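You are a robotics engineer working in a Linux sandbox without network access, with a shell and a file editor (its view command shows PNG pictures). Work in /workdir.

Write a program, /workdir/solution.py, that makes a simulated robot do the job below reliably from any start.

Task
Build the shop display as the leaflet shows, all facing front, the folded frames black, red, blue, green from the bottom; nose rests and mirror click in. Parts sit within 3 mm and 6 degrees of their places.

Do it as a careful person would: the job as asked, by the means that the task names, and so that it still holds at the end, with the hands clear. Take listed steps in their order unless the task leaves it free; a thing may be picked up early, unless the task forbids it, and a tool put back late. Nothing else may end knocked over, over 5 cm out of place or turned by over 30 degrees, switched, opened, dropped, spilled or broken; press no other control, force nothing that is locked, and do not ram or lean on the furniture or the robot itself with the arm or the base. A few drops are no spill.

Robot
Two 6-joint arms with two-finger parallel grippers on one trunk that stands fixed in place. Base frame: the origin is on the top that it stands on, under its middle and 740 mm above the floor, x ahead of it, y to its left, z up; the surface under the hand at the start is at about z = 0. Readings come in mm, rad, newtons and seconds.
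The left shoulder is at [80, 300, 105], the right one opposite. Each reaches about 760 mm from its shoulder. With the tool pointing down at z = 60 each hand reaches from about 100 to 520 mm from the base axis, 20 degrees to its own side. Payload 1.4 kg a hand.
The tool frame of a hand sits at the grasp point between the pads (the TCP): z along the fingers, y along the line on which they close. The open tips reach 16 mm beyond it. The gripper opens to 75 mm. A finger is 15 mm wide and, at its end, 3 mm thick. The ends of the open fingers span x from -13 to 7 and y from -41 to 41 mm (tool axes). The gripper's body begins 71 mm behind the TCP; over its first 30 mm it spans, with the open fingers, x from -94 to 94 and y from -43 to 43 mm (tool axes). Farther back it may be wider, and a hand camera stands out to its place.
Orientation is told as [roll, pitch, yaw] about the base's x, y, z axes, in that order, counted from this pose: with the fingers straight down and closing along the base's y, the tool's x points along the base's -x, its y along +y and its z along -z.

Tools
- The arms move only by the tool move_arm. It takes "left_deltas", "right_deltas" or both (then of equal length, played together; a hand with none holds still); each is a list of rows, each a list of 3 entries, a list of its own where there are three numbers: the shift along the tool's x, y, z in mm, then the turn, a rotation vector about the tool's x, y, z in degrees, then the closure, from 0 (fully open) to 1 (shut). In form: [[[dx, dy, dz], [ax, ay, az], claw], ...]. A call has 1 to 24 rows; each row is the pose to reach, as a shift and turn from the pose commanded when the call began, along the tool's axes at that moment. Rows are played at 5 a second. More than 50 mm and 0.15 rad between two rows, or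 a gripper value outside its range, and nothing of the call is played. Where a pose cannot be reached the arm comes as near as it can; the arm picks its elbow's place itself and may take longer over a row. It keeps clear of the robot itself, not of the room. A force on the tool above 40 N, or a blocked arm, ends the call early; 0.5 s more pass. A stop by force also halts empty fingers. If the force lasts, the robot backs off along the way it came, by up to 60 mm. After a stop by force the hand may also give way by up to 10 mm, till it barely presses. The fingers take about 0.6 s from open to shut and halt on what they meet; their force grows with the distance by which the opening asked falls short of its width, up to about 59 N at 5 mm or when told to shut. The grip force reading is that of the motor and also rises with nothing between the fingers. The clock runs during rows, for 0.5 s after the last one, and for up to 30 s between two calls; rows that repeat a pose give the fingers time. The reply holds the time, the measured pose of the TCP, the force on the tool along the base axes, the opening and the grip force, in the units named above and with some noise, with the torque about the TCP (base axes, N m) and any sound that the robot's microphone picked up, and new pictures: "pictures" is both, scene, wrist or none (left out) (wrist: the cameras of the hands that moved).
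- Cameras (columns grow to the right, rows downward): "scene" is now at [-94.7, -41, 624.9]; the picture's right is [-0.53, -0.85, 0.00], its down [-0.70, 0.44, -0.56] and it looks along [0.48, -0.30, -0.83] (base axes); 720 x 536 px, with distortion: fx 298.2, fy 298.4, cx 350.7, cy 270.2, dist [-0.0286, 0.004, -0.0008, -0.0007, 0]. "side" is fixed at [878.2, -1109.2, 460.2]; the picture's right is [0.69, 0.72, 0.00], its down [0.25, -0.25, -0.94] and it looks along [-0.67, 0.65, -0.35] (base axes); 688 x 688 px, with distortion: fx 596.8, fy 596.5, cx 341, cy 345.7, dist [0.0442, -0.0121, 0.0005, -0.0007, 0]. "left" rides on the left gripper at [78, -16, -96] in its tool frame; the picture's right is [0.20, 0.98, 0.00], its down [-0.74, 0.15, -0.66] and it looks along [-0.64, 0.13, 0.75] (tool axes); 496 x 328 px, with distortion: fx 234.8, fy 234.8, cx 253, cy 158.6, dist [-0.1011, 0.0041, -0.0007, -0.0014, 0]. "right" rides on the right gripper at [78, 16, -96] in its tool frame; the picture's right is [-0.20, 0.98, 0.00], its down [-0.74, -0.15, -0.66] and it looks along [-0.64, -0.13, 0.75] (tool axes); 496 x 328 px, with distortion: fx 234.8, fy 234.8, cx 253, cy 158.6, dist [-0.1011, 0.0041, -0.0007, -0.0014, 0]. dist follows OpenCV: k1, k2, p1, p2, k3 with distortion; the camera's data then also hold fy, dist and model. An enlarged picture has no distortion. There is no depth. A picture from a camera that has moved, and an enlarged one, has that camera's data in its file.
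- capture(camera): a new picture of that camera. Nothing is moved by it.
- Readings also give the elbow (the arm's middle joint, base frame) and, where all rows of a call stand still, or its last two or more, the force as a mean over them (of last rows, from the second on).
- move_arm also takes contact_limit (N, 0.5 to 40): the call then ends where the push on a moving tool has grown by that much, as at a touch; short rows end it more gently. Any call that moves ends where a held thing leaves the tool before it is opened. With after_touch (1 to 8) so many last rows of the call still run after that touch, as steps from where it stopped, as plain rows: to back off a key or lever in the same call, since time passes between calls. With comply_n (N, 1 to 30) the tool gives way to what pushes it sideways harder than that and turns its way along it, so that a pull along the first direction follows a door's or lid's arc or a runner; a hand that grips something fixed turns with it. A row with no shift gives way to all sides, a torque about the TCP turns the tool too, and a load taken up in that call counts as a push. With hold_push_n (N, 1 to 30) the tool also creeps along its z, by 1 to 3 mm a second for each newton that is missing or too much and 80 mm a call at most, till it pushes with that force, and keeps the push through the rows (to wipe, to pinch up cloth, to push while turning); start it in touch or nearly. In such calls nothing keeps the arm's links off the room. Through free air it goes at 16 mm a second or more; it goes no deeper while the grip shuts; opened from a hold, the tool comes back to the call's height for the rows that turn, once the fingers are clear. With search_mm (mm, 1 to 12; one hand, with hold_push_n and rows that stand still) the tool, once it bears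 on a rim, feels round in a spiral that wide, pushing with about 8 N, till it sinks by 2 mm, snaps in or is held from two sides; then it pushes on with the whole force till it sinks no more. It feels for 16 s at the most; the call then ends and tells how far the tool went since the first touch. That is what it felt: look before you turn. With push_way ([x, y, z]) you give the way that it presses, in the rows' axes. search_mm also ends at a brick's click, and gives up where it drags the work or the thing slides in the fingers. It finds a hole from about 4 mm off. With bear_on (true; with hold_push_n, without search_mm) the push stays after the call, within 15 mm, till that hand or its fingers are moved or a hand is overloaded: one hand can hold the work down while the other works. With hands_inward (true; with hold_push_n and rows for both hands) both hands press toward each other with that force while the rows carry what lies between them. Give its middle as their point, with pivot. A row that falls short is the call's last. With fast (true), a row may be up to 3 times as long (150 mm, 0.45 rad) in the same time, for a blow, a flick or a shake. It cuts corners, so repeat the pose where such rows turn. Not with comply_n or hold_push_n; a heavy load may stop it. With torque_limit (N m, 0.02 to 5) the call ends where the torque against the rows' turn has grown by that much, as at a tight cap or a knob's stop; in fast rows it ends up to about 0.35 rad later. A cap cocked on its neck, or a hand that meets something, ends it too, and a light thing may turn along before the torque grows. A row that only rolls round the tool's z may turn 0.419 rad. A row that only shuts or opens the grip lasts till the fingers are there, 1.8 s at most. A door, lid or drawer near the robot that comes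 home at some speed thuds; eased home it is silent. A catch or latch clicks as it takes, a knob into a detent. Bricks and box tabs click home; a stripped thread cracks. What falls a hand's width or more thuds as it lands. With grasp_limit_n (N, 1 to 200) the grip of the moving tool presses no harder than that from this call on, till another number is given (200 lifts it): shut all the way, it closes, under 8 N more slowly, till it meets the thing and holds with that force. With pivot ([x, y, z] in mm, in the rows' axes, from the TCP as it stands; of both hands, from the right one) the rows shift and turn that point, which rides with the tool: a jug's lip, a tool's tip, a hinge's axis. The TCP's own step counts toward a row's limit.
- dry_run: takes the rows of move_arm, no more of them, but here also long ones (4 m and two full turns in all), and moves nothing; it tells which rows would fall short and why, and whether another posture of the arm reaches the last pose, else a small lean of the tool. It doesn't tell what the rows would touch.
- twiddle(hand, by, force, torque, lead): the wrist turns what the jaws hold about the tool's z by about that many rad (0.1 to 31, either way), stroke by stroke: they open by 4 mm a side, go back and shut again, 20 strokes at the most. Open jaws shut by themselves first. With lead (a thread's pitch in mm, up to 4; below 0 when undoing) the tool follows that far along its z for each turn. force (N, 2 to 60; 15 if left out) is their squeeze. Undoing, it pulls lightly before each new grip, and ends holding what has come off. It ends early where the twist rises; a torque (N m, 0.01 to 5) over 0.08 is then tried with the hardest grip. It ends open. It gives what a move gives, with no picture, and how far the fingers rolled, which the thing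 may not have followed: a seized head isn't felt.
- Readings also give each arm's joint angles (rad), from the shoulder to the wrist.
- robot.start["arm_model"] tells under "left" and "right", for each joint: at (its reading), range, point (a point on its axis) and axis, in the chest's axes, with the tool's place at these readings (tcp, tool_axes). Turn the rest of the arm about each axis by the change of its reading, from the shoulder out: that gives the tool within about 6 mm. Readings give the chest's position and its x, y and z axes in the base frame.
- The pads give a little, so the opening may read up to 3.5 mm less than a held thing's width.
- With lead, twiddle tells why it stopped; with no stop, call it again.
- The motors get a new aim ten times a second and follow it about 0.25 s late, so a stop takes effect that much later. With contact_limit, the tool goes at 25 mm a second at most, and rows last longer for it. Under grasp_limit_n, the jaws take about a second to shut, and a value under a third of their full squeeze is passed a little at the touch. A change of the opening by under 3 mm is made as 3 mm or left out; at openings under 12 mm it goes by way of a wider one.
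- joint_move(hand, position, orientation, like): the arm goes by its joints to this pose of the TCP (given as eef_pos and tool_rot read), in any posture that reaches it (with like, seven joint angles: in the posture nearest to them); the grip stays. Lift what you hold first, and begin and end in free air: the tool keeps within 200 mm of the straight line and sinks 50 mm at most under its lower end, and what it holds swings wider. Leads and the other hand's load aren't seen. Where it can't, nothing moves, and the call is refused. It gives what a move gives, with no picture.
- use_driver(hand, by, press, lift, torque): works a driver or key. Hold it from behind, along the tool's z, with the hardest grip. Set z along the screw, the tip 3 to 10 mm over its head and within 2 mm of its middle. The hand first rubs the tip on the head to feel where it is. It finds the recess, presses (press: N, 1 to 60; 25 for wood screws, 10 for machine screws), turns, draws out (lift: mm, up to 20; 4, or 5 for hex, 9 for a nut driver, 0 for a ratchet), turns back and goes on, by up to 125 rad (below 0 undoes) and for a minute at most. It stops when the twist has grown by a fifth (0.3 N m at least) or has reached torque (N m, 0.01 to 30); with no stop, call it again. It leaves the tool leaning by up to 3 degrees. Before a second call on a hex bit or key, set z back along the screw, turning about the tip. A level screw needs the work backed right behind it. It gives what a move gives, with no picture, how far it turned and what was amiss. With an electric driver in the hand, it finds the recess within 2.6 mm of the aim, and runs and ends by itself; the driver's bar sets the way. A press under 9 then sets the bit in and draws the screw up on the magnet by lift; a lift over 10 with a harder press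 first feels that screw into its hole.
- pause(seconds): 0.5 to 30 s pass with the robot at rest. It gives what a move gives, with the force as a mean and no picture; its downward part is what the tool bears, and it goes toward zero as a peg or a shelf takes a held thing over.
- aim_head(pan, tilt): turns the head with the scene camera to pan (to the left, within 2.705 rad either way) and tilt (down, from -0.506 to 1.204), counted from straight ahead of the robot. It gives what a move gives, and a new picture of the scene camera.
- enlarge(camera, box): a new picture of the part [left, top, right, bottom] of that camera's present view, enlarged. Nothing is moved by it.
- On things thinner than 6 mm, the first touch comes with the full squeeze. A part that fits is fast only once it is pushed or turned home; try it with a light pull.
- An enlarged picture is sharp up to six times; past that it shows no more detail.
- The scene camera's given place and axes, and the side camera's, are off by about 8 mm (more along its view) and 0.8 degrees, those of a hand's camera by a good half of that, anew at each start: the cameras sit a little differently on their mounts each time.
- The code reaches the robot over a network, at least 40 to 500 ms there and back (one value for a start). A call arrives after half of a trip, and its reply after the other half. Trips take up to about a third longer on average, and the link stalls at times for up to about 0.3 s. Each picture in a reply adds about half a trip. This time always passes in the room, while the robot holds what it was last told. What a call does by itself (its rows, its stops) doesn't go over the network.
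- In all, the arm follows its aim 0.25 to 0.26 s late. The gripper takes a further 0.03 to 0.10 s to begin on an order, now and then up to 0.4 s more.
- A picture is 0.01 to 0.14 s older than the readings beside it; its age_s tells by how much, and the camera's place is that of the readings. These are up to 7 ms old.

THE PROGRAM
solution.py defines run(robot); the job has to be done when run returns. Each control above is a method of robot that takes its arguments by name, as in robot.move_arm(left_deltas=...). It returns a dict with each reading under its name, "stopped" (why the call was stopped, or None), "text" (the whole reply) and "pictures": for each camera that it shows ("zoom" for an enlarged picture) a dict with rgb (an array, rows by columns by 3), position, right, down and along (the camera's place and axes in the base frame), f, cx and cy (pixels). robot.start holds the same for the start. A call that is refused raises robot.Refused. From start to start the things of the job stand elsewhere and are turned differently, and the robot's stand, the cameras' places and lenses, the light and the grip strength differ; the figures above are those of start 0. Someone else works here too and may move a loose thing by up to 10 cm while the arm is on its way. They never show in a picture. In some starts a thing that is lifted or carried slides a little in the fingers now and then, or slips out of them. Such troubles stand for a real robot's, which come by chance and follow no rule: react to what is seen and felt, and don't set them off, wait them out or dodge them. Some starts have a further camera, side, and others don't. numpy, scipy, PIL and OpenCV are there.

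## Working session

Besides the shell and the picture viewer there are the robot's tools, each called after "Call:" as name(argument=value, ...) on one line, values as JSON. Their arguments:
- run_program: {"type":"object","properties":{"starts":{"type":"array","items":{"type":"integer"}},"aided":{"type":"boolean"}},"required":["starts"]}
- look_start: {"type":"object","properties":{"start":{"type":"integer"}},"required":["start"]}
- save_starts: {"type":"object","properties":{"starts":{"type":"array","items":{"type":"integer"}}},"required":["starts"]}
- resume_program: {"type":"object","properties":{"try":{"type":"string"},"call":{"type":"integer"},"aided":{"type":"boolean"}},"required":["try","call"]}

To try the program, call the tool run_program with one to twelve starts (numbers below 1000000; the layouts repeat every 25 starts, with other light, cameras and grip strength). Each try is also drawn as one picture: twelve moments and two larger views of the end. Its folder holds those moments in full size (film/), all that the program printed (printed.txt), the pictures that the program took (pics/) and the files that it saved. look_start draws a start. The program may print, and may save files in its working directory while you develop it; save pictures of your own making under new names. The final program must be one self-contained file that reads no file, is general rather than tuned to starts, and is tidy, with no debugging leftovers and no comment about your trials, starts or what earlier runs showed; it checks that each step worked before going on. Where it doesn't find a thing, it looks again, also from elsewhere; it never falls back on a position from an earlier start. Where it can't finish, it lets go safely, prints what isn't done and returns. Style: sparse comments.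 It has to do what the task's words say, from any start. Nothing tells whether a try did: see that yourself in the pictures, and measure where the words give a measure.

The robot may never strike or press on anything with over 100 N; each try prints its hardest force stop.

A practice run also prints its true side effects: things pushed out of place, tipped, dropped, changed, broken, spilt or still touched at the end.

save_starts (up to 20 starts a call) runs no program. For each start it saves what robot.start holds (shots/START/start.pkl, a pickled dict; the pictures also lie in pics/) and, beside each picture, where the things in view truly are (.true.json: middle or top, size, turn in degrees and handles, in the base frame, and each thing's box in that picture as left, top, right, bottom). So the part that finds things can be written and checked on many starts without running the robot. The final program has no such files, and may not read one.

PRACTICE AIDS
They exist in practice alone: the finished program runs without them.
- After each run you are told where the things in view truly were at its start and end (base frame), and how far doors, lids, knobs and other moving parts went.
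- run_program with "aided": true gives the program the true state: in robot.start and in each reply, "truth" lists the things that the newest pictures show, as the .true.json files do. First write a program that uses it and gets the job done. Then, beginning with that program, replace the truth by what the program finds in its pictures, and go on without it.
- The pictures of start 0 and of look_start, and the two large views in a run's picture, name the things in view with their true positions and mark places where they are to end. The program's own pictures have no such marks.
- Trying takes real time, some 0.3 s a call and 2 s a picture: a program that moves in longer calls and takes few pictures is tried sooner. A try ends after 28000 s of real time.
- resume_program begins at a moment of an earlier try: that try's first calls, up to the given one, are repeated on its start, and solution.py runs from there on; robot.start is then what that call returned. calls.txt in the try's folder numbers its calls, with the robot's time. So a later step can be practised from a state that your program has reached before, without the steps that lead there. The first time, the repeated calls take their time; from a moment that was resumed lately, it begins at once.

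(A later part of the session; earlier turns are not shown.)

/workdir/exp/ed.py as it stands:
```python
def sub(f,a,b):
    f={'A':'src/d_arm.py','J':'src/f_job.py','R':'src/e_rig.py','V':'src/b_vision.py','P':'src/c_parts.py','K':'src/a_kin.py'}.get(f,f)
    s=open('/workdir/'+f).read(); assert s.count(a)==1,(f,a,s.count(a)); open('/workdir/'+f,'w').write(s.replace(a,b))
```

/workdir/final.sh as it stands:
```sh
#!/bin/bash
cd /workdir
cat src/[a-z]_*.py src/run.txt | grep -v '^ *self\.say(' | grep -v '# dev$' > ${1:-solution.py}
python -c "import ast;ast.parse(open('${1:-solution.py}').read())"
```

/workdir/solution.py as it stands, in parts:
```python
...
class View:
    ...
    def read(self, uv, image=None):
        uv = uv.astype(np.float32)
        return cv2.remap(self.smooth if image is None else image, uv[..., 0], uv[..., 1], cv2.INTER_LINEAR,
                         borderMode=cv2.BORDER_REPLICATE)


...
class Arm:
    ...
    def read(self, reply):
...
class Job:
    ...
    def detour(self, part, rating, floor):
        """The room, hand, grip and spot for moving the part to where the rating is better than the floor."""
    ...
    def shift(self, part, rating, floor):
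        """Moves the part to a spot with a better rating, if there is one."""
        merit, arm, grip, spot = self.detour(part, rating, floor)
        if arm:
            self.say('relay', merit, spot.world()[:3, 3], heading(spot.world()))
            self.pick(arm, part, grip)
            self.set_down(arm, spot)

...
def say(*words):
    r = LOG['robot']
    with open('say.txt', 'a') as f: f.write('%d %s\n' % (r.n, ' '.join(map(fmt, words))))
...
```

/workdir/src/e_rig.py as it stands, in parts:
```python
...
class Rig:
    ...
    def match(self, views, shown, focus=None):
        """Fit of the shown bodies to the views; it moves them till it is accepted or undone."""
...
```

```bash
cd /workdir && echo '{"stop":99}' > dev.json && cp -r src old/src_046 && ./final.sh && wc solution.py && python - <<'EOF'
import ast,re,collections
s=open('/workdir/solution.py').read(); t=ast.parse(s)
names=collections.Counter(re.findall(r'[A-Za-z_]\w*',s))
defs=[]
for n in ast.walk(t):
    if isinstance(n,(ast.FunctionDef,ast.ClassDef)): defs.append(n.name)
    if isinstance(n,ast.Name) and isinstance(n.ctx,ast.Store): defs.append(n.id)
    if isinstance(n,ast.Attribute) and isinstance(n.ctx,ast.Store): defs.append(n.attr)
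    if isinstance(n,ast.alias): defs.append(n.asname or n.name)
print('once:',sorted({d for d in defs if names[d]<2}))
for f in ast.walk(t):
    if isinstance(f,ast.FunctionDef):
        st={n.id for n in ast.walk(f) if isinstance(n,ast.Name) and isinstance(n.ctx,ast.Store)}|{a.arg for a in f.args.args}
        ld={n.id for n in ast.walk(f) if isinstance(n,ast.Name) and isinstance(n.ctx,ast.Load)}
        u=st-ld-{'_','self'}
        if u: print(f.name,u)
at={n.attr for n in ast.walk(t) if isinstance(n,ast.Attribute) and isinstance(n.ctx,ast.Store)}
ld={n.attr for n in ast.walk(t) if isinstance(n,ast.Attribute) and isinstance(n.ctx,ast.Load)}
print('attrs never read',at-ld)
print(max(map(len,s.splitlines())))
EOF
grep -n "#" solution.py; grep -n -i -E "open\(|print\(|say|dev|trial|start [0-9]" solution.py; cat src/a_kin.py src/e_rig.py
```

```text
  2116  12902 103619 solution.py
once: []
shift {'merit'}
attrs never read set()
138
143:# ---------------------------------------------------------------- solids and scenes
358:# ---------------------------------------------------------------- pictures and pose fitting
643:# ---------------------------------------------------------------- the parts (mm; x to the front, z up)
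754:# ---------------------------------------------------------------- the robot's own body
781:# ---------------------------------------------------------------- the arms
916:    # ------------------------------------------------------------ playing rows
1057:    # ------------------------------------------------------------ planning
1185:# ---------------------------------------------------------------- seeing the bench
1431:# ---------------------------------------------------------------- how each part is held and fitted
1480:ASKEW = pose([0.5, 0, 0], rz(1.5))  # keeps the tip of a frame's outer temple off the shelf's rear lip
1540:# ---------------------------------------------------------------- the job
1573:    # ------------------------------------------------------------ finding things
1664:    # ------------------------------------------------------------ choosing grips
1727:    # ------------------------------------------------------------ handling
1843:                    rim, above = 0, 4.5  # it can slide along its slots, so it is lined up anew just above their floor
1957:    # ------------------------------------------------------------ the leaflet's steps
2041:    # ------------------------------------------------------------ when things go wrong
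300:    """Covariance of a pose from its deviations in mm and degrees."""
1387:        """Whether the bodies of a trial fit are borne out, are mostly in sight, and have room where they stand."""
1404:        root, trials, thin = bodies[0].line()[-1], [], bodies[0].name in FRAME_COLOURS
1407:            if score < (0.06 if thin else 0.15) or any(trial[0] > 1.1 for trial in trials):
1415:                trials.append((min(fit.share(), fit.firmness(bodies[0])) + score / 2 + 0.3 * thin, T, view))
1417:        if trials:
1418:            _, root.T, view = max(trials, key=lambda trial: trial[0])
1428:        return bool(trials)
2088:                print(f'trouble: {trouble}')
2110:        print('not done: ' + ', '.join(undone) if undone else 'the display is built')
import contextlib
import itertools
import math
from collections import Counter, namedtuple

import numpy as np
import cv2
from scipy.spatial.transform import Rotation

UP = np.array([0, 0, 1.0])
DOWN = np.diag([-1.0, 1.0, -1.0])
MOVING = [0, 1, 3, 4, 5, 6]
REFERENCE = np.array([0, 0, math.pi / 2, 0, math.pi / 2, 0])


def unit(v):
    v = np.asarray(v, float)
    return v / np.linalg.norm(v)


def rot(v):
    return cv2.Rodrigues(np.asarray(v, float).reshape(3))[0]


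def rotvec(R):
    return Rotation.from_matrix(R).as_rotvec()


def ry(deg):
    return rot([0, math.radians(deg), 0])


def rz(deg):
    return rot([0, 0, math.radians(deg)])


def pose(p=(0, 0, 0), R=None):
    T = np.eye(4)
    T[:3, 3] = p
    if R is not None:
        T[:3, :3] = R
    return T


def inv(T):
    return pose(-T[:3, :3].T @ T[:3, 3], T[:3, :3].T)


def apply(T, p):
    return np.asarray(p, float) @ T[:3, :3].T + T[:3, 3]


def ortho(R):
    u, _, v = np.linalg.svd(R)
    return u @ v


def gap(A, B):
    """Shift and turn that lead from pose A to pose B, in their common frame."""
    return np.r_[B[:3, 3] - A[:3, 3], rotvec(B[:3, :3] @ A[:3, :3].T)]


def nudge(T, d):
    return pose(T[:3, 3] + d[:3], rot(d[3:]) @ T[:3, :3])


def raised(T, height):
    return pose(UP * height) @ T


def backed(T, distance):
    return T @ pose([0, 0, -distance])


def heading(T):
    return math.degrees(math.atan2(T[1, 0] - T[0, 1], T[0, 0] + T[1, 1]))


class Chain:
    """Kinematics of one arm."""

    def __init__(self, model, chest):
        self.at = np.array(model['at'])[MOVING]
        low, high = np.array(model['range'])[MOVING].T
        self.low, self.high = np.maximum(low, [-2, -1.3, 0.55, -1, 0.65, -3]), np.minimum(high, [2, 2, 2.55, 2, 2.5, 3])
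        self.point = np.array(model['point'])[MOVING] + chest
        self.axis = np.array([unit(model['axis'][i]) for i in MOVING])
        self.tool = pose(np.array(model['tcp']) + chest, ortho(np.array(model['tool_axes']).T))

    def links(self, q):
        """How each link has moved from where it lies at the model's own readings."""
        T, links = np.eye(4), []
        for p, a, d in zip(self.point, self.axis, q - self.at):
            R = rot(a * d)
            T = T @ pose(p - R @ p, R)
            links.append(T)
        return np.array(links)

    def frames(self, q):
        links = self.links(q)
        turn = links[:, :3, :3]
        return links[5] @ self.tool, np.einsum('jab,jb->ja', turn, self.point) + links[:, :3, 3], np.einsum('jab,jb->ja', turn, self.axis)

    def fk(self, q):
        return self.frames(q)[0]

    def jacobian(self, q):
        T, points, axes = self.frames(q)
        return T, np.vstack([np.cross(axes, T[:3, 3] - points).T, axes.T])

    def ik(self, goal, q):
        """Joint angles nearest to the goal, and the miss in mm (a degree counts as one)."""
        weight = np.array([1, 1, 1, 57, 57, 57.0])
        q = np.array(q, float)
        for _ in range(30):
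            T, J = self.jacobian(q)
            e = gap(T, goal) * weight
            J = J * weight[:, None]
            step = np.linalg.solve(J.T @ J + 20 * np.eye(6), J.T @ e)
            held = ((q <= self.low) & (step < 0)) | ((q >= self.high) & (step > 0))
            if held.any():
                J[:, held] = 0
                step = np.linalg.solve(J.T @ J + 20 * np.eye(6), J.T @ e)
            size = np.abs(step).max()
            q = np.clip(q + step * min(1, 0.3 / max(size, 1e-9)), self.low, self.high)
            if size < 1e-5:
                break
        return q, float(np.linalg.norm(gap(self.fk(q), goal) * weight))

    def solve(self, goal):
        """Like ik, from an elbow-up posture that faces the goal."""
        wrist = apply(goal, [-44, 0, -170]) - self.point[0]
        turn = math.atan2(wrist[1], wrist[0]) * self.axis[0][2]
        q = np.array([turn, 0.4, 1.3, 1.0, 1.57, 0.0])
        T, _, axes = self.frames(q)
        q[5] = np.clip(rotvec(goal[:3, :3] @ T[:3, :3].T) @ axes[5], -2, 2)
        return self.ik(goal, q)

    def margin(self, q):
        return float(min((q - self.low).min(), (self.high - q).min()))


# ---------------------------------------------------------------- seeing the bench

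BENCH_AREA = np.array([[70, -830], [490, 230]])
POLE = Shape([rod([0, 0, 0], [0, 0, 60], 48, UNKNOWN, 8), rod([0, 0, 60], [-130, 0, 520], 25, UNKNOWN, 8)])
BEHIND = Shape([prism([(90, 0), (-70, 270), (-250, 0)], 1, -1000, -430, UNKNOWN)])


def pixel_grid(low, high, step):
    return np.stack(np.meshgrid(np.arange(low[0], high[0], step), np.arange(low[1], high[1], step)), -1)


def balanced(view):
    """The picture, scaled so that the bench has its usual colour."""
    rgb = view.smooth[::3, ::3].reshape(-1, 3)
    green = rgb[(rgb[:, 1] > 1.3 * rgb[:, 0]) & (rgb[:, 1] > rgb[:, 2])]
    return view.smooth * (BENCH.top / np.median(green, axis=0) if len(green) else 1)


def frame_colour(view, frame, bodies):
    """Name of the colour that the view shows on the frame."""
    uv = view.project(apply(frame.world(), frame.shape.corners))[0]
    low, high = np.clip([uv.min(0), uv.max(0) + 1], 0, view.size).astype(int)
    grid = pixel_grid(low, high, max(int((high - low).max()) // 160, 1))
    own = trace(bodies, view.camera.world()[:3, 3], view.rays(grid.reshape(-1, 2)))[1] == bodies.index(frame)
    core = cv2.erode(own.reshape(grid.shape[:2]).astype(np.uint8), np.ones((3, 3))) > 0
    if core.sum() < 20:
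        return None
    r, g, b = np.log(balanced(view)[grid[core][:, 1], grid[core][:, 0]] + 4).T
    red, blue = np.median(r - g), np.median(b - g)
    return 'red' if red > 0.25 else 'blue' if blue > 0.15 else 'black' if red + blue > -1.05 else 'green'


class Finder:
    """Proposes places on the bench for groups of bodies, by how their colours match some views."""

    CELL = 90
    SHIFTS = pixel_grid((-45, -45), (45, 45), 4.5).reshape(-1, 2)

    def __init__(self, views, known):
        self.views, self.maps, self.tones, self.bare = views, {}, {}, {}
        known = [Node(body.name, body.shape.hull, body.world()) for body in known]
        for view in views:
            self.tones[view] = tone(balanced(view)).astype(np.float32)
            grid = pixel_grid((0, 0), view.size, 4)
            bare = trace(known, view.camera.world()[:3, 3], view.rays(grid.reshape(-1, 2)))[1].reshape(grid.shape[:2]) < 0
            bare = cv2.erode(cv2.resize(bare.astype(np.float32), tuple((view.size - 2).tolist())), np.ones((3, 3)))
            self.bare[view] = np.pad(bare, 1)

    def likeness(self, view, colour):
        key = view, *np.round(tone(colour) * 5)
        if key not in self.maps:
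            d = self.tones[view] - tone(colour).astype(np.float32)
            level = d.mean(-1)
            self.maps[key] = np.exp(-((d - level[..., None]) ** 2).sum(-1) / 0.04 - level ** 2 / 0.3) * self.bare[view]
        return self.maps[key]

    def strokes(self, view):
        """Where the view shows thin dark things."""
        if view not in self.maps:
            green = self.tones[view][..., 1]
            size = int(8 * view.f[0] / view.camera.world()[2, 3]) | 1
            depth = cv2.morphologyEx(green, cv2.MORPH_BLACKHAT, cv2.getStructuringElement(cv2.MORPH_ELLIPSE, (size, size)))
            self.maps[view] = cv2.GaussianBlur(np.clip(depth / 0.2 - 0.3, 0, 1.6), (0, 0), size / 10) * self.bare[view]
        return self.maps[view]

    def scores(self, view, points, colours, thin):
        """For every shift of the points, how much more they fall on their colours than on the bench."""
        uv = view.project(points + np.eye(3, k=-1)[:, None])[0].astype(np.float32)
        uv = uv[0] + np.tensordot(self.SHIFTS.astype(np.float32), uv[1:] - uv[0], 1)
        if thin:
            return view.read(uv, self.strokes(view)).mean(1)
        total, keys = -view.read(uv, self.likeness(view, BENCH.top)).sum(1), np.round(tone(colours) * 5) @ [1, 100, 10000]
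        for key, i in zip(*np.unique(keys, return_index=True)):
            total += view.read(uv[:, keys == key], self.likeness(view, colours[i])).sum(1)
        return total / len(points)

    def exposure(self, view, points):
        """How well the view shows these points."""
        clear = view.read(view.project(points[None])[0], self.bare[view])[0] * view.inside(points)
        return clear.mean() + 0.2 * view.inside(points, 25).mean()

    def best(self, bodies, centre, yaw):
        """Best score and pose of the bodies' common root within one cell, at one turn."""
        root = bodies[0].line()[-1]
        root.T = pose(centre, rz(yaw))
        corners = np.vstack([apply(body.world(), body.shape.corners) for body in bodies])
        view = max(self.views, key=lambda view: self.exposure(view, corners))
        uv, z = view.project(corners)
        if z.min() < 30 or not view.inside(corners).any():
            return 0, root.T, view
        pitch, eye = np.ptp(uv, axis=0).prod() ** 0.5 / 36, view.camera.world()[:3, 3]
        grid = pixel_grid(uv.min(0) - 3 * pitch, uv.max(0) + 3 * pitch, pitch)
        rays = view.rays(grid.reshape(-1, 2))
        depth, which, colour = trace(bodies, eye, rays)[:3]
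        own = (which >= 0).reshape(grid.shape[:2]).astype(np.uint8)
        halo = cv2.dilate(own, np.ones((5, 5))) > own
        on, off = (k[np.linspace(0, len(k) - 1, 80).astype(int)] for k in map(np.flatnonzero, (own, halo)))
        points, thin = eye + rays * depth[:, None], bodies[0].name in FRAME_COLOURS
        scores = self.scores(view, points[on], colour[on], thin)
        scores -= self.scores(view, points[off], np.tile(np.median(colour[on], 0), (80, 1)), thin)
        return scores.max(), pose(centre + np.r_[self.SHIFTS[scores.argmax()], 0], rz(yaw)), view

    def guesses(self, bodies, turn):
        """Distinct (score, pose, view), best first, with the root turned by up to so many degrees either way."""
        size = max(body.shape.radius for body in bodies)
        cells = pixel_grid(*(BENCH_AREA + self.CELL / 2), self.CELL).reshape(-1, 2) @ np.eye(2, 3)
        rough, fine = (np.outer(np.arange(0, turn, step), [1, -1]).ravel()[1:] for step in (22, min(400 / size, 6)))
        cells = sorted(cells, key=lambda c: -max(self.best(bodies, c, yaw)[0] for yaw in rough))[:8]
        guesses = []
        for guess in sorted((self.best(bodies, c, yaw) for c in cells for yaw in fine), key=lambda g: -g[0]):
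            if all(np.linalg.norm(gap(guess[1], g[1]) * [1, 1, 1, 0, 0, 40]) > 22 for g in guesses):
                guesses.append(guess)
        return guesses


class Rig:
    """The robot, and what it believes about the things on the bench."""

    def __init__(self, robot):
        self.robot, self.belief, self.things, self.heard, self.synced = robot, Belief(), [], '', None
        self.right, self.left = self.arms = Arm(self, 'right'), Arm(self, 'left')
        pictures = robot.start['pictures']
        self.head = Node('scene', T=camera_pose(pictures['scene']))
        self.belief.reset(self.head, spread([8, 8, 14], 0.9))
        self.wide = {camera: View(pictures[camera.name], camera) for camera in (self.head, self.right.camera, self.left.camera)}
        for arm in self.arms:
            self.learn([self.wide[arm.camera]], arm.fingers)

    def call(self, name, **arguments):
        reply = getattr(self.robot, name)(**arguments)
        self.heard += str(reply.get('heard', ''))
        if 'right_eef_pos' in reply:
            for arm in self.arms:
                arm.read(reply)
        return reply

    def bodies(self):
        return self.things + self.right.bodies() + self.left.bodies()

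    def obstacles(self, arm, but=()):
        bodies = [b for b in self.bodies() if b not in but and b not in arm.links and arm.hand not in b.line()]
        return [body.placed() for body in bodies] + [(POLE, np.eye(4)), (BEHIND, np.eye(4))]

    def picture(self, camera, points=None, most=6.0):
        """A view from the camera, enlarged as far as the points allow."""
        wide = self.wide[camera]
        if points is not None:
            uv, z = wide.project(np.array(points))
            uv = np.clip(uv[z > 15], 0, wide.size)
            if len(uv):
                half = wide.size / 2 * np.clip((np.ptp(uv, axis=0) / wide.size).max() + 0.04, 1 / most, 1)
                centre = np.clip((uv.min(0) + uv.max(0)) / 2, half, wide.size - half)
                box = np.r_[centre - half, centre + half].astype(int).tolist()
                return View(self.call('enlarge', camera=camera.name, box=box)['pictures']['zoom'], camera)
        return View(self.call('capture', camera=camera.name)['pictures'][camera.name], camera)

    def survey(self):
        """Overlapping views of the whole bench from the head."""
        (x0, y0), (x1, y1) = BENCH_AREA
        bands = np.linspace(y0, y1 - 520, 3)
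        return [self.picture(self.head, [(x, y + dy, 0) for x in (x0, x1) for dy in (0, 520)]) for y in bands]

    def match(self, views, shown, focus=None):
        """Fit of the shown bodies to the views; it moves them till it is accepted or undone."""
        bodies = self.bodies()
        fit = self.belief.fit(views, bodies + [body for body in shown if body not in bodies], shown)
        fit.search(shown)
        if focus in shown and fit.refine([body for body in shown if body is not focus], 8):
            fit.search([focus])
        fit.refine(shown, 8)
        fit.refine(shown, 4)
        return fit

    def look(self, arm, focus):
        """Learns from the hand's and the head's view of a thing and its surroundings; returns the fit."""
        points = apply(focus.world(), focus.shape.hull.corners)
        middle, size = points.mean(0), np.ptp(points, axis=0).max()
        self.call('pause', seconds=0.5)
        views = [self.picture(self.head, np.vstack([points, middle + 55 * np.vstack([np.eye(3), -np.eye(3)])]))]
        if arm:
            views.append(self.picture(arm.camera))
            if size < 150:
                views.append(self.picture(arm.camera, points, 2.5))
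        return self.learn(views, [thing for thing in self.things if np.linalg.norm(thing.world()[:3, 3] - middle) < 330], focus)

    def learn(self, views, shown, focus=None):
        """Accepts the fit of those bodies that the views bear out."""
        fit = first = self.match(views, shown, focus)
        doubtful = [body for body in shown if fit.laid(body) > 10 and fit.firmness(body) < 0.35]
        if doubtful:
            fit.undo()
            fit = self.match(views, [body for body in shown if body not in doubtful], focus)
            fit.support.update({body: first.support[body] for body in doubtful})
        if fit.share() > 0.5:
            self.belief.accept(fit)
        else:
            fit.undo()
            fit.support = {}
        self.latest = fit
        return fit

    def plausible(self, fit, upset):
        """Whether the bodies of a trial fit are borne out, are mostly in sight, and have room where they stand."""
        bodies, view = fit.shown, fit.views[0]
        thin = bodies[0].name in FRAME_COLOURS
        in_sight = sum(len(marks.edge) for marks in fit.marks) / max(sum(len(Marks(view, body, bodies, 7).edge) for body in bodies), 40)
        lifted = [(body.shape, raised(body.world(), 15 if upset else 3)) for body in bodies]
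        clear = all(distance(lifted, [thing.placed()], 1) > (-6 if thing.name in FRAME_COLOURS else 0) for thing in self.things)
        twins = [thing for thing in self.things if thing.name == bodies[0].name]
        clear &= all(np.linalg.norm(gap(twin.world(), bodies[0].world())[:2]) > 25 for twin in twins)
        borne_out = fit.share() > (0.52 if thin else 0.6 if upset else 0.7) and in_sight > (0.6 if thin or upset else 0.3)
        borne_out &= not thin or fit.share() * fit.laid(bodies[0]) > 40
        return borne_out and clear and (not thin or frame_colour(view, bodies[0], fit.bodies) == bodies[0].name)

    def find(self, bodies, views, upset):
        """Searches the views for bodies that ride on one root; tells whether it has put them where they are.

        Things that may be upset are sought at any turn, and also propped up on others.
        """
        root, trials, thin = bodies[0].line()[-1], [], bodies[0].name in FRAME_COLOURS
        stance = spread([8, 8, 9], [5, 5, 4]) if upset else spread([5, 5, 0.2], [0.15, 0.15, 4])
        for score, T, view in Finder(views, self.bodies()).guesses(bodies, 180 if upset else 35)[:6 if thin or upset else 3]:
            if score < (0.06 if thin else 0.15) or any(trial[0] > 1.1 for trial in trials):
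                break
            root.T = T
            if thin or upset:
                view = self.picture(view.camera, np.vstack([apply(body.world(), body.shape.hull.corners * 1.2) for body in bodies]), 4)
            self.belief.reset(root, stance)
            fit = self.match([view], bodies)
            if self.plausible(fit, upset):
                trials.append((min(fit.share(), fit.firmness(bodies[0])) + score / 2 + 0.3 * thin, T, view))
            fit.undo()
        if trials:
            _, root.T, view = max(trials, key=lambda trial: trial[0])
            rough = self.match([view], bodies)
            found = [node.T for node in rough.free]
            rough.undo()
            self.belief.loosen(root, spread([60, 60, 0], [0, 0, 20]))
            fit = self.belief.fit([view], rough.bodies, bodies)
            for node, T in zip(fit.free, found):
                node.T = T
            fit.refine(bodies, 4)
            self.belief.accept(fit)
        return bool(trials)
```

```bash
cd /workdir && cat src/b_vision.py
```

```text
# ---------------------------------------------------------------- solids and scenes

class Paint:
    """Rough colour of a material on level and on upright faces."""

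    def __init__(self, top, side, creases=True, edges=True):
        self.top, self.side = np.array(top, float), np.array(side, float)
        self.creases, self.edges = creases, edges


BENCH = Paint((55, 130, 95), (55, 130, 95))
WHITE = Paint((220, 218, 210), (135, 135, 125))
WALNUT = Paint((110, 72, 52), (35, 22, 15))
BEECH = Paint((220, 170, 90), (150, 103, 40))
BRASS = Paint((195, 150, 45), (160, 120, 35), creases=False)
FINGER = Paint((48, 48, 48), (42, 42, 42), creases=False)
UNKNOWN = Paint((0, 0, 0), (0, 0, 0), edges=False)


class Solid:
    """Convex body between two outlines with equally many corners."""

    def __init__(self, a, b, paint):
        a, b = np.array(a, float), np.array(b, float)
        n = len(a)
        a1, b1 = np.roll(a, -1, 0), np.roll(b, -1, 0)
        normals = np.vstack([np.cross(b1 - a, b - a1), np.cross(a - a[0], a1 - a[0]).sum(0),
                             np.cross(b - b[0], b1 - b[0]).sum(0)])
        normals /= np.linalg.norm(normals, axis=1, keepdims=True)
        on = np.vstack([(a + b + a1 + b1) / 4, a.mean(0), b.mean(0)])
        self.corners = np.vstack([a, b])
        self.centre = self.corners.mean(0)
        normals *= np.sign(((on - self.centre) * normals).sum(1))[:, None]
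        self.normals, self.offsets = normals, (normals * on).sum(1)
        self.radius = np.linalg.norm(self.corners - self.centre, axis=1).max()
        i = np.arange(n)
        self.edges = np.concatenate([np.stack(e, 1) for e in ((a, a1), (b, b1), (a, b))])
        self.sides = np.concatenate([np.c_[i, i * 0 + n], np.c_[i, i * 0 + n + 1], np.c_[i, i - 1] % n])
        self.paint = paint


def block(x0, x1, y0, y1, z0, z1, paint, inset0=0.0, inset1=0.0):
    def ring(z, d):
        return [(x0 + d, y0 + d, z), (x1 - d, y0 + d, z), (x1 - d, y1 - d, z), (x0 + d, y1 - d, z)]
    return Solid(ring(z0, inset0), ring(z1, inset1), paint)


def prism(outline, axis, lo, hi, paint):
    return Solid(np.insert(np.array(outline, float), axis, lo, 1), np.insert(np.array(outline, float), axis, hi, 1), paint)


def rod(p, q, radius, paint, n=12, up=(0.3, 0.5, 0.8)):
    """Prism from p to q; radius may be a pair (across, along up)."""
    p, q = np.array(p, float), np.array(q, float)
    u = unit(np.cross(q - p, up))
    v = unit(np.cross(u, q - p))
    a = (np.arange(n) + 0.5) * 2 * math.pi / n
    ru, rv = np.broadcast_to(radius, 2) / math.cos(math.pi / n)
    ring = np.outer(np.cos(a) * ru, u) + np.outer(np.sin(a) * rv, v)
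    return Solid(p + ring, q + ring, paint)


def tube(points, radius, paint, up=(1, 0, 0), closed=False):
    """Six-sided bar through the points; radius is a pair (across, along up)."""
    points = np.array(points, float)
    ends = np.pad(points, ((1, 1), (0, 0)), 'wrap' if closed else 'edge')
    a, rings = np.arange(6) * math.pi / 3, []
    for p, along in zip(points, ends[2:] - ends[:-2]):
        u = unit(np.cross(along, up))
        rings.append(p + np.outer(np.sin(a) * radius[0] / 0.866, u) + np.outer(np.cos(a) * radius[1], unit(np.cross(u, along))))
    return [Solid(a, b, paint) for a, b in zip(rings, rings[1:] + rings[:closed])]


def pierced(x0, x1, y0, y1, z0, z1, holes, paint):
    """Slab with holes (x0, x1, y0, y1) whose spans along y do not overlap unless they are equal."""
    solids, y = [], y0
    for span in sorted({h[2:] for h in holes}):
        solids.append(block(x0, x1, y, span[0], z0, z1, paint))
        x = x0
        for h in sorted(h for h in holes if h[2:] == span):
            solids.append(block(x, h[0], *span, z0, z1, paint))
            x = h[1]
        solids.append(block(x, x1, *span, z0, z1, paint))
        y = span[1]
    return solids + [block(x0, x1, y, y1, z0, z1, paint)]


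class Shape:
    """Union of convex solids, packed for ray casting; a simpler hull may stand in for it in collision checks."""

    def __init__(self, solids, hull=None):
        self.hull = Shape(hull) if hull else self
        most = max(len(s.normals) for s in solids)
        fill = [np.minimum(np.arange(most), len(s.normals) - 1) for s in solids]
        self.normals = np.array([s.normals[i] for s, i in zip(solids, fill)])
        self.offsets = np.array([s.offsets[i] for s, i in zip(solids, fill)])
        self.centres = np.array([s.centre for s in solids])
        self.radii = np.array([s.radius for s in solids])
        self.top = np.array([s.paint.top for s in solids])
        self.side = np.array([s.paint.side for s in solids])
        self.creases = np.array([s.paint.creases for s in solids])
        self.known = np.array([s.paint.edges for s in solids])
        self.edges = np.concatenate([s.edges for s in solids])
        self.edge_normals = np.concatenate([s.normals[s.sides] for s in solids])
        self.edge_known = np.concatenate([np.full(len(s.edges), s.paint.edges) for s in solids])
        self.corners = np.concatenate([s.corners for s in solids])
        self.low, self.high = self.corners.min(0), self.corners.max(0)
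        self.middle, self.radius = (self.low + self.high) / 2, np.linalg.norm(self.high - self.low) / 2
        points = np.concatenate([np.linspace(a, b, int(np.linalg.norm(b - a) / 6) + 2) for a, b in self.edges])
        self.points = points[np.unique(np.round(points / 2), axis=0, return_index=True)[1]]

    def cast(self, origin, rays):
        """Distance, solid and face normal of the first hit of each unit ray."""
        depth, solid, normal = np.full(len(rays), np.inf), np.zeros(len(rays), int), np.zeros((len(rays), 3))
        with np.errstate(divide='ignore', invalid='ignore'):
            a, b = (self.low - origin) / rays, (self.high - origin) / rays
            near = np.flatnonzero(np.maximum(np.minimum(a, b).max(1), 0) <= np.maximum(a, b).min(1))
            if not len(near):
                return depth, solid, normal
            to = self.centres - origin
            along = rays[near] @ to.T
            i, s = np.nonzero(((to ** 2).sum(1) - along ** 2 < self.radii ** 2) & (along > -self.radii))
            i = near[i]
            slope = np.einsum('pmk,pk->pm', self.normals[s], rays[i])
            t = (self.offsets - self.normals @ origin)[s] / slope
        enter = np.where(slope < 0, t, -np.inf)
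        face = enter.argmax(1)
        first = enter[np.arange(len(i)), face]
        hit = np.flatnonzero((first > 1) & (first <= np.where(slope >= 0, t, np.inf).min(1)))
        hit = hit[np.argsort(-first[hit])]
        depth[i[hit]], solid[i[hit]], normal[i[hit]] = first[hit], s[hit], self.normals[s[hit], face[hit]]
        return depth, solid, normal

    def clearance(self, points, most):
        """Lower bound of the least distance from the points to the shape, negative inside."""
        points = points[((points > self.low - most) & (points < self.high + most)).all(1)]
        planes = points @ self.normals.reshape(-1, 3).T - self.offsets.ravel()
        return planes.reshape(len(points), *self.offsets.shape).max(2).min(initial=most)


def distance(these, those, most):
    """Least distance, up to most, between two lists of (shape, pose); the bench counts among those."""
    least = min([most] + [(a.hull.corners @ A[2, :3]).min() + A[2, 3] for a, A in these])
    middles = [np.array([apply(T, s.middle) for s, T in group]).reshape(-1, 3) for group in (these, those)]
    radii = [np.array([s.radius for s, _ in group]) for group in (these, those)]
    near = np.linalg.norm(middles[0][:, None] - middles[1], axis=2) < radii[0][:, None] + radii[1] + most
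    for i, j in zip(*np.nonzero(near)):
        a, b, T = these[i][0].hull, those[j][0].hull, inv(those[j][1]) @ these[i][1]
        corners = apply(T, a.corners)
        if (corners.min(0) < b.high + least).all() and (corners.max(0) > b.low - least).all():
            least = min(least, b.clearance(apply(T, a.points), most), a.clearance(apply(inv(T), b.points), most))
        if least <= 0:
            break
    return least


def spread(shift, turn):
    """Covariance of a pose from its deviations in mm and degrees."""
    return np.diag(np.r_[np.broadcast_to(shift, 3), np.radians(np.broadcast_to(turn, 3))] ** 2)


def step_of(A, B):
    """Shift and turn from pose A to pose B in A's axes."""
    D = inv(A) @ B
    return np.r_[D[:3, 3], rotvec(D[:3, :3])]


def moved(T, d):
    return T @ pose(d[:3], rot(d[3:]))


class Node:
    """A rigid thing with a pose relative to its parent."""

    def __init__(self, name, shape=None, T=None, parent=None):
        self.name, self.shape = name, shape
        self.T, self.parent = np.eye(4) if T is None else T, parent

    def world(self):
        return self.T if self.parent is None else self.parent.world() @ self.T

    def line(self):
        return [self] + (self.parent.line() if self.parent else [])

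    def attach(self, parent):
        W = self.world()
        self.parent, self.T = parent, W if parent is None else inv(parent.world()) @ W

    def placed(self):
        return self.shape, self.world()

    def sensitivity(self):
        return np.eye(6)

    def correct(self, step):
        self.T = moved(self.T, step)


def trace(bodies, origin, rays):
    """What each ray meets first: distance, body (-1 for the bench), expected colour, and what is known of it."""
    with np.errstate(divide='ignore'):
        depth = np.where(rays[:, 2] < 0, -origin[2] / rays[:, 2], 1e4) + 3
    which, colour = np.full(len(rays), -1), np.tile(BENCH.top, (len(rays), 1))
    known, creases = np.ones(len(rays), bool), np.ones(len(rays), bool)
    for k, body in enumerate(bodies):
        W, shape = body.world(), body.shape
        d, solid, normal = shape.cast(apply(inv(W), origin), rays @ W[:3, :3])
        i = np.flatnonzero(d < depth)
        s = solid[i]
        lit = np.clip(normal[i] @ W[2, :3], -0.3, 1)[:, None]
        depth[i], which[i], known[i], creases[i] = d[i], k, shape.known[s], shape.creases[s]
        colour[i] = shape.side[s] + lit * (shape.top[s] - shape.side[s])
    return depth, which, colour, known, creases


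# ---------------------------------------------------------------- pictures and pose fitting

def camera_pose(picture):
    return pose(picture['position'], ortho(np.array([picture['right'], picture['down'], picture['along']]).T))


class View:
    """A picture together with the node of the camera that took it."""

    def __init__(self, picture, camera):
        self.camera = camera
        self.rgb = picture['rgb']
        self.smooth = cv2.GaussianBlur(self.rgb.astype(np.float32), (0, 0), 0.8)
        self.size = np.array(self.rgb.shape[1::-1])
        self.f = np.array([picture['f'], picture.get('fy', picture['f'])])
        self.centre = np.array([picture['cx'], picture['cy']]) - PIXEL_MIDDLE
        self.dist = np.array(picture.get('dist', np.zeros(5)), float)

    def project(self, points):
        """Pixel positions and depths of points in the base frame."""
        p = apply(inv(self.camera.world()), points)
        z = np.maximum(p[..., 2], 1.0)
        x, y = p[..., 0] / z, p[..., 1] / z
        k1, k2, p1, p2, _ = self.dist
        r2 = np.minimum(x * x + y * y, 3.5)
        s = 1 + k1 * r2 + k2 * r2 * r2
        uv = np.stack([x * s + 2 * p1 * x * y + p2 * (r2 + 2 * x * x), y * s + p1 * (r2 + 2 * y * y) + 2 * p2 * x * y], -1)
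        return uv * self.f + self.centre, p[..., 2]

    def rays(self, uv):
        goal = (uv - self.centre) / self.f
        p = goal.copy()
        k1, k2, p1, p2, _ = self.dist
        for _ in range(12 if self.dist.any() else 0):
            x, y = p.T
            r2 = np.minimum(x * x + y * y, 3.5)
            drift = np.c_[2 * p1 * x * y + p2 * (r2 + 2 * x * x), p1 * (r2 + 2 * y * y) + 2 * p2 * x * y]
            p = (goal - drift) / (1 + k1 * r2 + k2 * r2 * r2)[:, None]
        d = np.c_[p, np.ones(len(p))] @ self.camera.world()[:3, :3].T
        return d / np.linalg.norm(d, axis=1, keepdims=True)

    def inside(self, points, margin=3):
        uv, z = self.project(points)
        return (z > 15) & (uv > margin).all(-1) & (uv < self.size - 1 - margin).all(-1)

    def read(self, uv, image=None):
        uv = uv.astype(np.float32)
        return cv2.remap(self.smooth if image is None else image, uv[..., 0], uv[..., 1], cv2.INTER_LINEAR,
                         borderMode=cv2.BORDER_REPLICATE)


PIXEL_MIDDLE = 0.5
PLAIN = 0.85


def tone(rgb):
    return np.log(rgb + 30.0)


def hue(tones):
    """What a shadow leaves of a tone."""
    return tones - tones.mean(-1, keepdims=True)


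def agreement(seen, expected):
    """From 0 to 1, how well each row of seen changes of tone matches its expected one."""
    size = np.linalg.norm(expected, axis=1, keepdims=True) + 1e-6
    part = np.einsum('nsc,nc->ns', seen, expected) / size
    return np.clip((part - 0.04) / (0.35 * size), 0, 1) * np.clip(part / (np.linalg.norm(seen, axis=2) + 1e-6), 0, 1) ** 3


class Marks:
    """Points on the edges of one body that a view should show, with the colours expected beside them."""

    def __init__(self, view, body, bodies, spacing):
        self.view, self.body = view, body
        W, shape, eye = body.world(), body.shape, view.camera.world()[:3, 3]
        facing = np.einsum('ejk,ek->ej', shape.edge_normals, apply(inv(W), eye) - shape.edges.mean(1))
        edge = np.flatnonzero((facing.max(1) > 0) & shape.edge_known)
        ends, z = view.project(apply(W, shape.edges[edge]))
        length = np.linalg.norm(ends[:, 1] - ends[:, 0], axis=1)
        count = np.where((z.max(1) > 15) & (length > 2.5), np.clip(np.round(length / spacing), 1, 250), 0).astype(int)
        share = (np.arange(count.sum()) - np.repeat(np.cumsum(count) - count, count) + 0.5) / np.repeat(count, count)
        self.edge, self.share = np.repeat(edge, count), share
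        self.keep(view.inside(apply(W, self.local())))
        points = apply(W, self.local())
        along = np.diff(shape.edges[self.edge], axis=1)[:, 0] @ W[:3, :3].T
        self.uv, z = view.project(points)
        tangent = view.project(points + 0.1 * along / np.linalg.norm(along, axis=1, keepdims=True))[0] - self.uv
        self.normal = tangent[:, ::-1] * [1, -1] / np.maximum(np.linalg.norm(tangent, axis=1, keepdims=True), 1e-9)
        self.scale = z / view.f[0]
        n = len(points)
        rays = view.rays(np.concatenate([self.uv + k * self.normal for k in (-0.02, 0.02, -2, 2, -5, 5)]))
        depth, which, colour, known, creases = (v.reshape(6, n, *v.shape[1:]) for v in trace(bodies, eye, rays))
        own = which == bodies.index(body)
        touches = own[:2] & (np.abs(depth[:2] - np.linalg.norm(points - eye, axis=1)) < 0.6)
        sheer = np.linalg.norm(tone(colour[1]) - tone(colour[0]), axis=1)
        self.contrast = tone(colour[3]) - tone(colour[2])
        steady = np.linalg.norm(tone(colour[2:4]) - tone(colour[:2]), axis=2).max(0) < 0.5 * sheer
        soft = own[:2].all(0) & ~creases[:2].any(0)
        self.keep(touches.any(0) & (sheer > 0.22) & steady & known.all(0) & ~soft)

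    def keep(self, mask):
        for name in ('edge', 'share', 'uv', 'normal', 'scale', 'contrast'):
            if hasattr(self, name):
                setattr(self, name, getattr(self, name)[mask])

    def local(self):
        ends = self.body.shape.edges[self.edge]
        return ends[:, 0] + self.share[:, None] * (ends[:, 1] - ends[:, 0])

    def jacobian(self, free):
        points = apply(self.body.world(), self.local())
        uv = self.view.project(points)[0]
        g = np.stack([((self.view.project(points + 0.01 * e)[0] - uv) * self.normal).sum(1) / 0.01 for e in np.eye(3)], 1)
        self.pull = (g * self.scale[:, None] @ self.body.world()[:3, :3]) ** 2
        J = np.zeros((len(points), 6 * len(free)))
        for k, node in enumerate(free):
            sign = (node in self.body.line()) - (node in self.view.camera.line())
            if sign:
                W = node.world()
                J[:, 6 * k:6 * k + 6] = sign * np.c_[g @ W[:3, :3], np.cross(points - W[:3, 3], g) @ W[:3, :3]]
        return J

    def scan(self, reach):
        """How well the picture bears out each mark at every offset, and the best-placed offset near each."""
        s = np.arange(-reach - 2, reach + 3)
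        line = self.uv[:, None] + s[None, :, None] * self.normal[:, None]
        tangent = (self.normal[:, ::-1] * [1, -1])[:, None]
        profile = sum(self.view.read(line + k * tangent) for k in (-1.5, 0, 1.5)) / 3
        seen = tone(profile[:, 4:]) - tone(profile[:, :-4])
        quality, change = agreement(seen, self.contrast), profile[:, 2:] - profile[:, :-2]
        by_hue = agreement(hue(seen), hue(self.contrast)) * (np.linalg.norm(hue(self.contrast), axis=1, keepdims=True) > 0.4)
        quality = np.maximum(quality, 0.8 * by_hue)
        slope = np.linalg.norm(change, axis=2)
        before, here, after = slope[:, :-2], slope[:, 1:-1], slope[:, 2:]
        peak = (here >= before) & (here > after) & (here > 0) & ((line[:, 2:-2] > 1) & (line[:, 2:-2] < self.view.size - 2)).all(2)
        fine = np.clip(0.5 * (before - after) / np.minimum(before - 2 * here + after, -1e-6), -0.5, 0.5)
        return quality * peak, s[2:-2] + fine * peak


class Fit:
    """Moves the free nodes, within their joint uncertainty, till the edges of the shown bodies match the views."""

    def __init__(self, views, bodies, shown, free, cov):
        self.views, self.bodies, self.shown, self.free = views, bodies, shown, free
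        self.start = [node.T.copy() for node in free]
        self.before, self.cov, self.prior = cov, cov, np.linalg.inv(cov)
        self.marks, self.support = [], {}

    def drift(self):
        return np.concatenate([step_of(T, node.T) for T, node in zip(self.start, self.free)])

    def shift(self, x):
        for k, node in enumerate(self.free):
            node.T = moved(node.T, x[6 * k:6 * k + 6])

    def undo(self):
        for T, node in zip(self.start, self.free):
            node.T = T.copy()

    def lay(self, shown, spacing):
        marks = (Marks(v, b, self.bodies, spacing) for v in self.views for b in shown
                 if v.inside(apply(b.world(), b.shape.hull.points)).any())
        self.marks = [m for m in marks if len(m.edge)]
        return sum(len(m.edge) for m in self.marks) > 5

    def search(self, shown, tries=1200):
        """Stochastic search of the uncertainty that is left for the poses that most edges bear out."""
        if not self.lay(shown, 9):
            return
        rng = np.random.default_rng(len(self.marks))
        root = np.linalg.cholesky((self.cov + self.cov.T) / 2)
        J = np.vstack([m.jacobian(self.free) for m in self.marks]) @ root
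        width = np.linalg.norm(J, axis=1)
        reach = int(np.clip(3 * np.percentile(width, 90), 6, 90))
        quality = np.vstack([m.scan(reach)[0] for m in self.marks]).astype(np.float32)
        pick = rng.permutation(len(J))[:500]
        J, quality = J[pick], quality[pick]
        _, sizes, axes = np.linalg.svd(J, full_matrices=False)
        axes = axes[:int(np.clip((sizes > 0.6 * len(J) ** 0.5).sum(), 2, 12))]
        J = J @ axes.T
        size, best, blur = 1.0, np.zeros((1, len(axes))), max(np.median(width) / 4, 1.2)
        while True:
            field = quality.copy()
            for k in range(1, min(int(2.5 * blur), reach) + 1):
                near = np.float32(math.exp(-0.5 * (k / blur) ** 2))
                field[:, k:] = np.maximum(field[:, k:], near * quality[:, :-k])
                field[:, :-k] = np.maximum(field[:, :-k], near * quality[:, k:])
            for _ in range(2):
                x = best[rng.integers(len(best), size=tries)] + size * rng.standard_normal((tries, len(axes)))
                x[:len(best)] = best
                at = np.clip(np.rint(x @ J.T).astype(np.int32) + reach, 0, 2 * reach)
                score = field[np.arange(len(J)), at].sum(1) - 0.5 * (x ** 2).sum(1)
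                best = x[np.argsort(-score)[:tries // 40]]
                size *= 0.7
            if blur <= 1.2:
                break
            blur = max(blur * 0.6, 1.2)
        self.shift(root @ axes.T @ best[0])

    def refine(self, shown, reach):
        """Robust least squares on the nearest fitting edges; tells whether there were any."""
        self.support = {}
        if not self.lay(shown, 7):
            return False
        quality, where = (np.vstack(v) for v in zip(*[m.scan(reach) for m in self.marks]))
        J = np.vstack([m.jacobian(self.free) for m in self.marks])
        drift, x = self.drift(), np.zeros(J.shape[1])
        for blur in np.geomspace(reach / 2, 0.8, 9):
            miss = where - (J @ x)[:, None]
            like = quality / (1 + (miss / blur) ** 2) ** 2
            at = np.arange(len(J)), like.argmax(1)
            weight = like[at] / max(blur, 1.2) ** 2
            info = J.T @ (J * weight[:, None]) + self.prior
            x = np.linalg.solve(info, J.T @ (weight * where[at]) - self.prior @ drift)
        self.shift(x)
        self.cov = np.linalg.inv(info)
        good = (quality[at] > 0.25) & (np.abs(where[at] - J @ x) < 1.3)
        for m, met in zip(self.marks, np.split(good, np.cumsum([len(m.edge) for m in self.marks]))):
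            plain = np.clip(np.linalg.norm(m.contrast, axis=1) / PLAIN, 0, 1) ** 2
            m.good = met  # dev
            counts = np.c_[np.ones(len(met)), m.pull] * np.maximum(met, plain)[:, None]
            self.support[m.body] = self.support.get(m.body, 0) + np.array([met @ counts, counts.sum(0)])
        return True

    def laid(self, body):
        return self.support[body][1, 0] if body in self.support else 0

    def share(self, *bodies):
        """Share of the expected edge points of these bodies (or of all) that were found."""
        met, laid = sum((self.support.get(b, 0) for b in bodies or self.shown), np.zeros((2, 4)))[:, 0]
        return met / max(laid, 12)

    def firmness(self, body):
        """The like share among the points that pin the body along whichever of its axes is worst borne out."""
        met, laid = self.support.get(body, np.zeros((2, 4)))
        return min([self.share(body)] + list(1.25 * (met[1:] + 1.2) / (laid[1:] + 2)))


class Belief:
    """One covariance over the errors of the arms, the cameras and the things, narrowed by every fit."""

    def __init__(self):
        self.cov, self.spans = np.zeros((0, 0)), {}

    def reset(self, node, cov):
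        """Forgets what was known of the node's error."""
        if node not in self.spans:
            self.spans[node] = slice(len(self.cov), len(self.cov) + len(cov))
            self.cov = np.pad(self.cov, (0, len(cov)))
        self.cov[self.spans[node]] = self.cov[:, self.spans[node]] = 0
        self.loosen(node, cov)

    def loosen(self, node, cov):
        self.cov[self.spans[node], self.spans[node]] += cov

    def fade(self, node, keep, cov):
        """Lets the node's errors lose memory: so much of each is kept, the rest is drawn anew."""
        self.cov[self.spans[node]] *= keep[:, None]
        self.cov[:, self.spans[node]] *= keep
        self.loosen(node, cov * (1 - keep ** 2))

    def link(self, nodes):
        link = np.zeros((6 * len(nodes), len(self.cov)))
        for k, node in enumerate(nodes):
            link[6 * k:6 * k + 6, self.spans[node]] = node.sensitivity()
        return link

    def fit(self, views, bodies, shown):
        used = {node for end in shown + [v.camera for v in views] for node in end.line()}
        free = [node for node in self.spans if node in used]
        link = self.link(free)
        return Fit(views, bodies, shown, free, link @ self.cov @ link.T + np.kron(np.eye(len(free)), spread(0.12, 0.05)))

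    def accept(self, fit):
        drift = fit.drift()
        fit.undo()
        gain = self.cov @ self.link(fit.free).T @ fit.prior
        self.cov -= gain @ (fit.before - fit.cov) @ gain.T
        self.cov = (self.cov + self.cov.T) / 2
        step = gain @ drift
        for node, span in self.spans.items():
            node.correct(step[span])
```

```bash
cd /workdir/exp && python - <<'EOF'
from ed import sub
sub('J', """        merit, arm, grip, spot = self.detour(part, rating, floor)
        if arm:
            self.say('relay', merit, """, """        _, arm, grip, spot = self.detour(part, rating, floor)
        if arm:
            self.say('relay', _, """)
s=open('/workdir/src/e_rig.py').read()
s=s.replace('the bodies of a trial fit','the bodies of a tentative fit').replace('trials','matches').replace('trial[0] > 1.1 for trial in','match[0] > 1.1 for match in').replace('lambda trial: trial[0]','lambda match: match[0]')
open('/workdir/src/e_rig.py','w').write(s)
EOF
cd .. && grep -n -i trial src/*; ./final.sh && python -c "import solution" && cp solution.py old/final_047.py && rm -rf old/src_047 && cp -r src old/src_047
```

```text
(no output)
```

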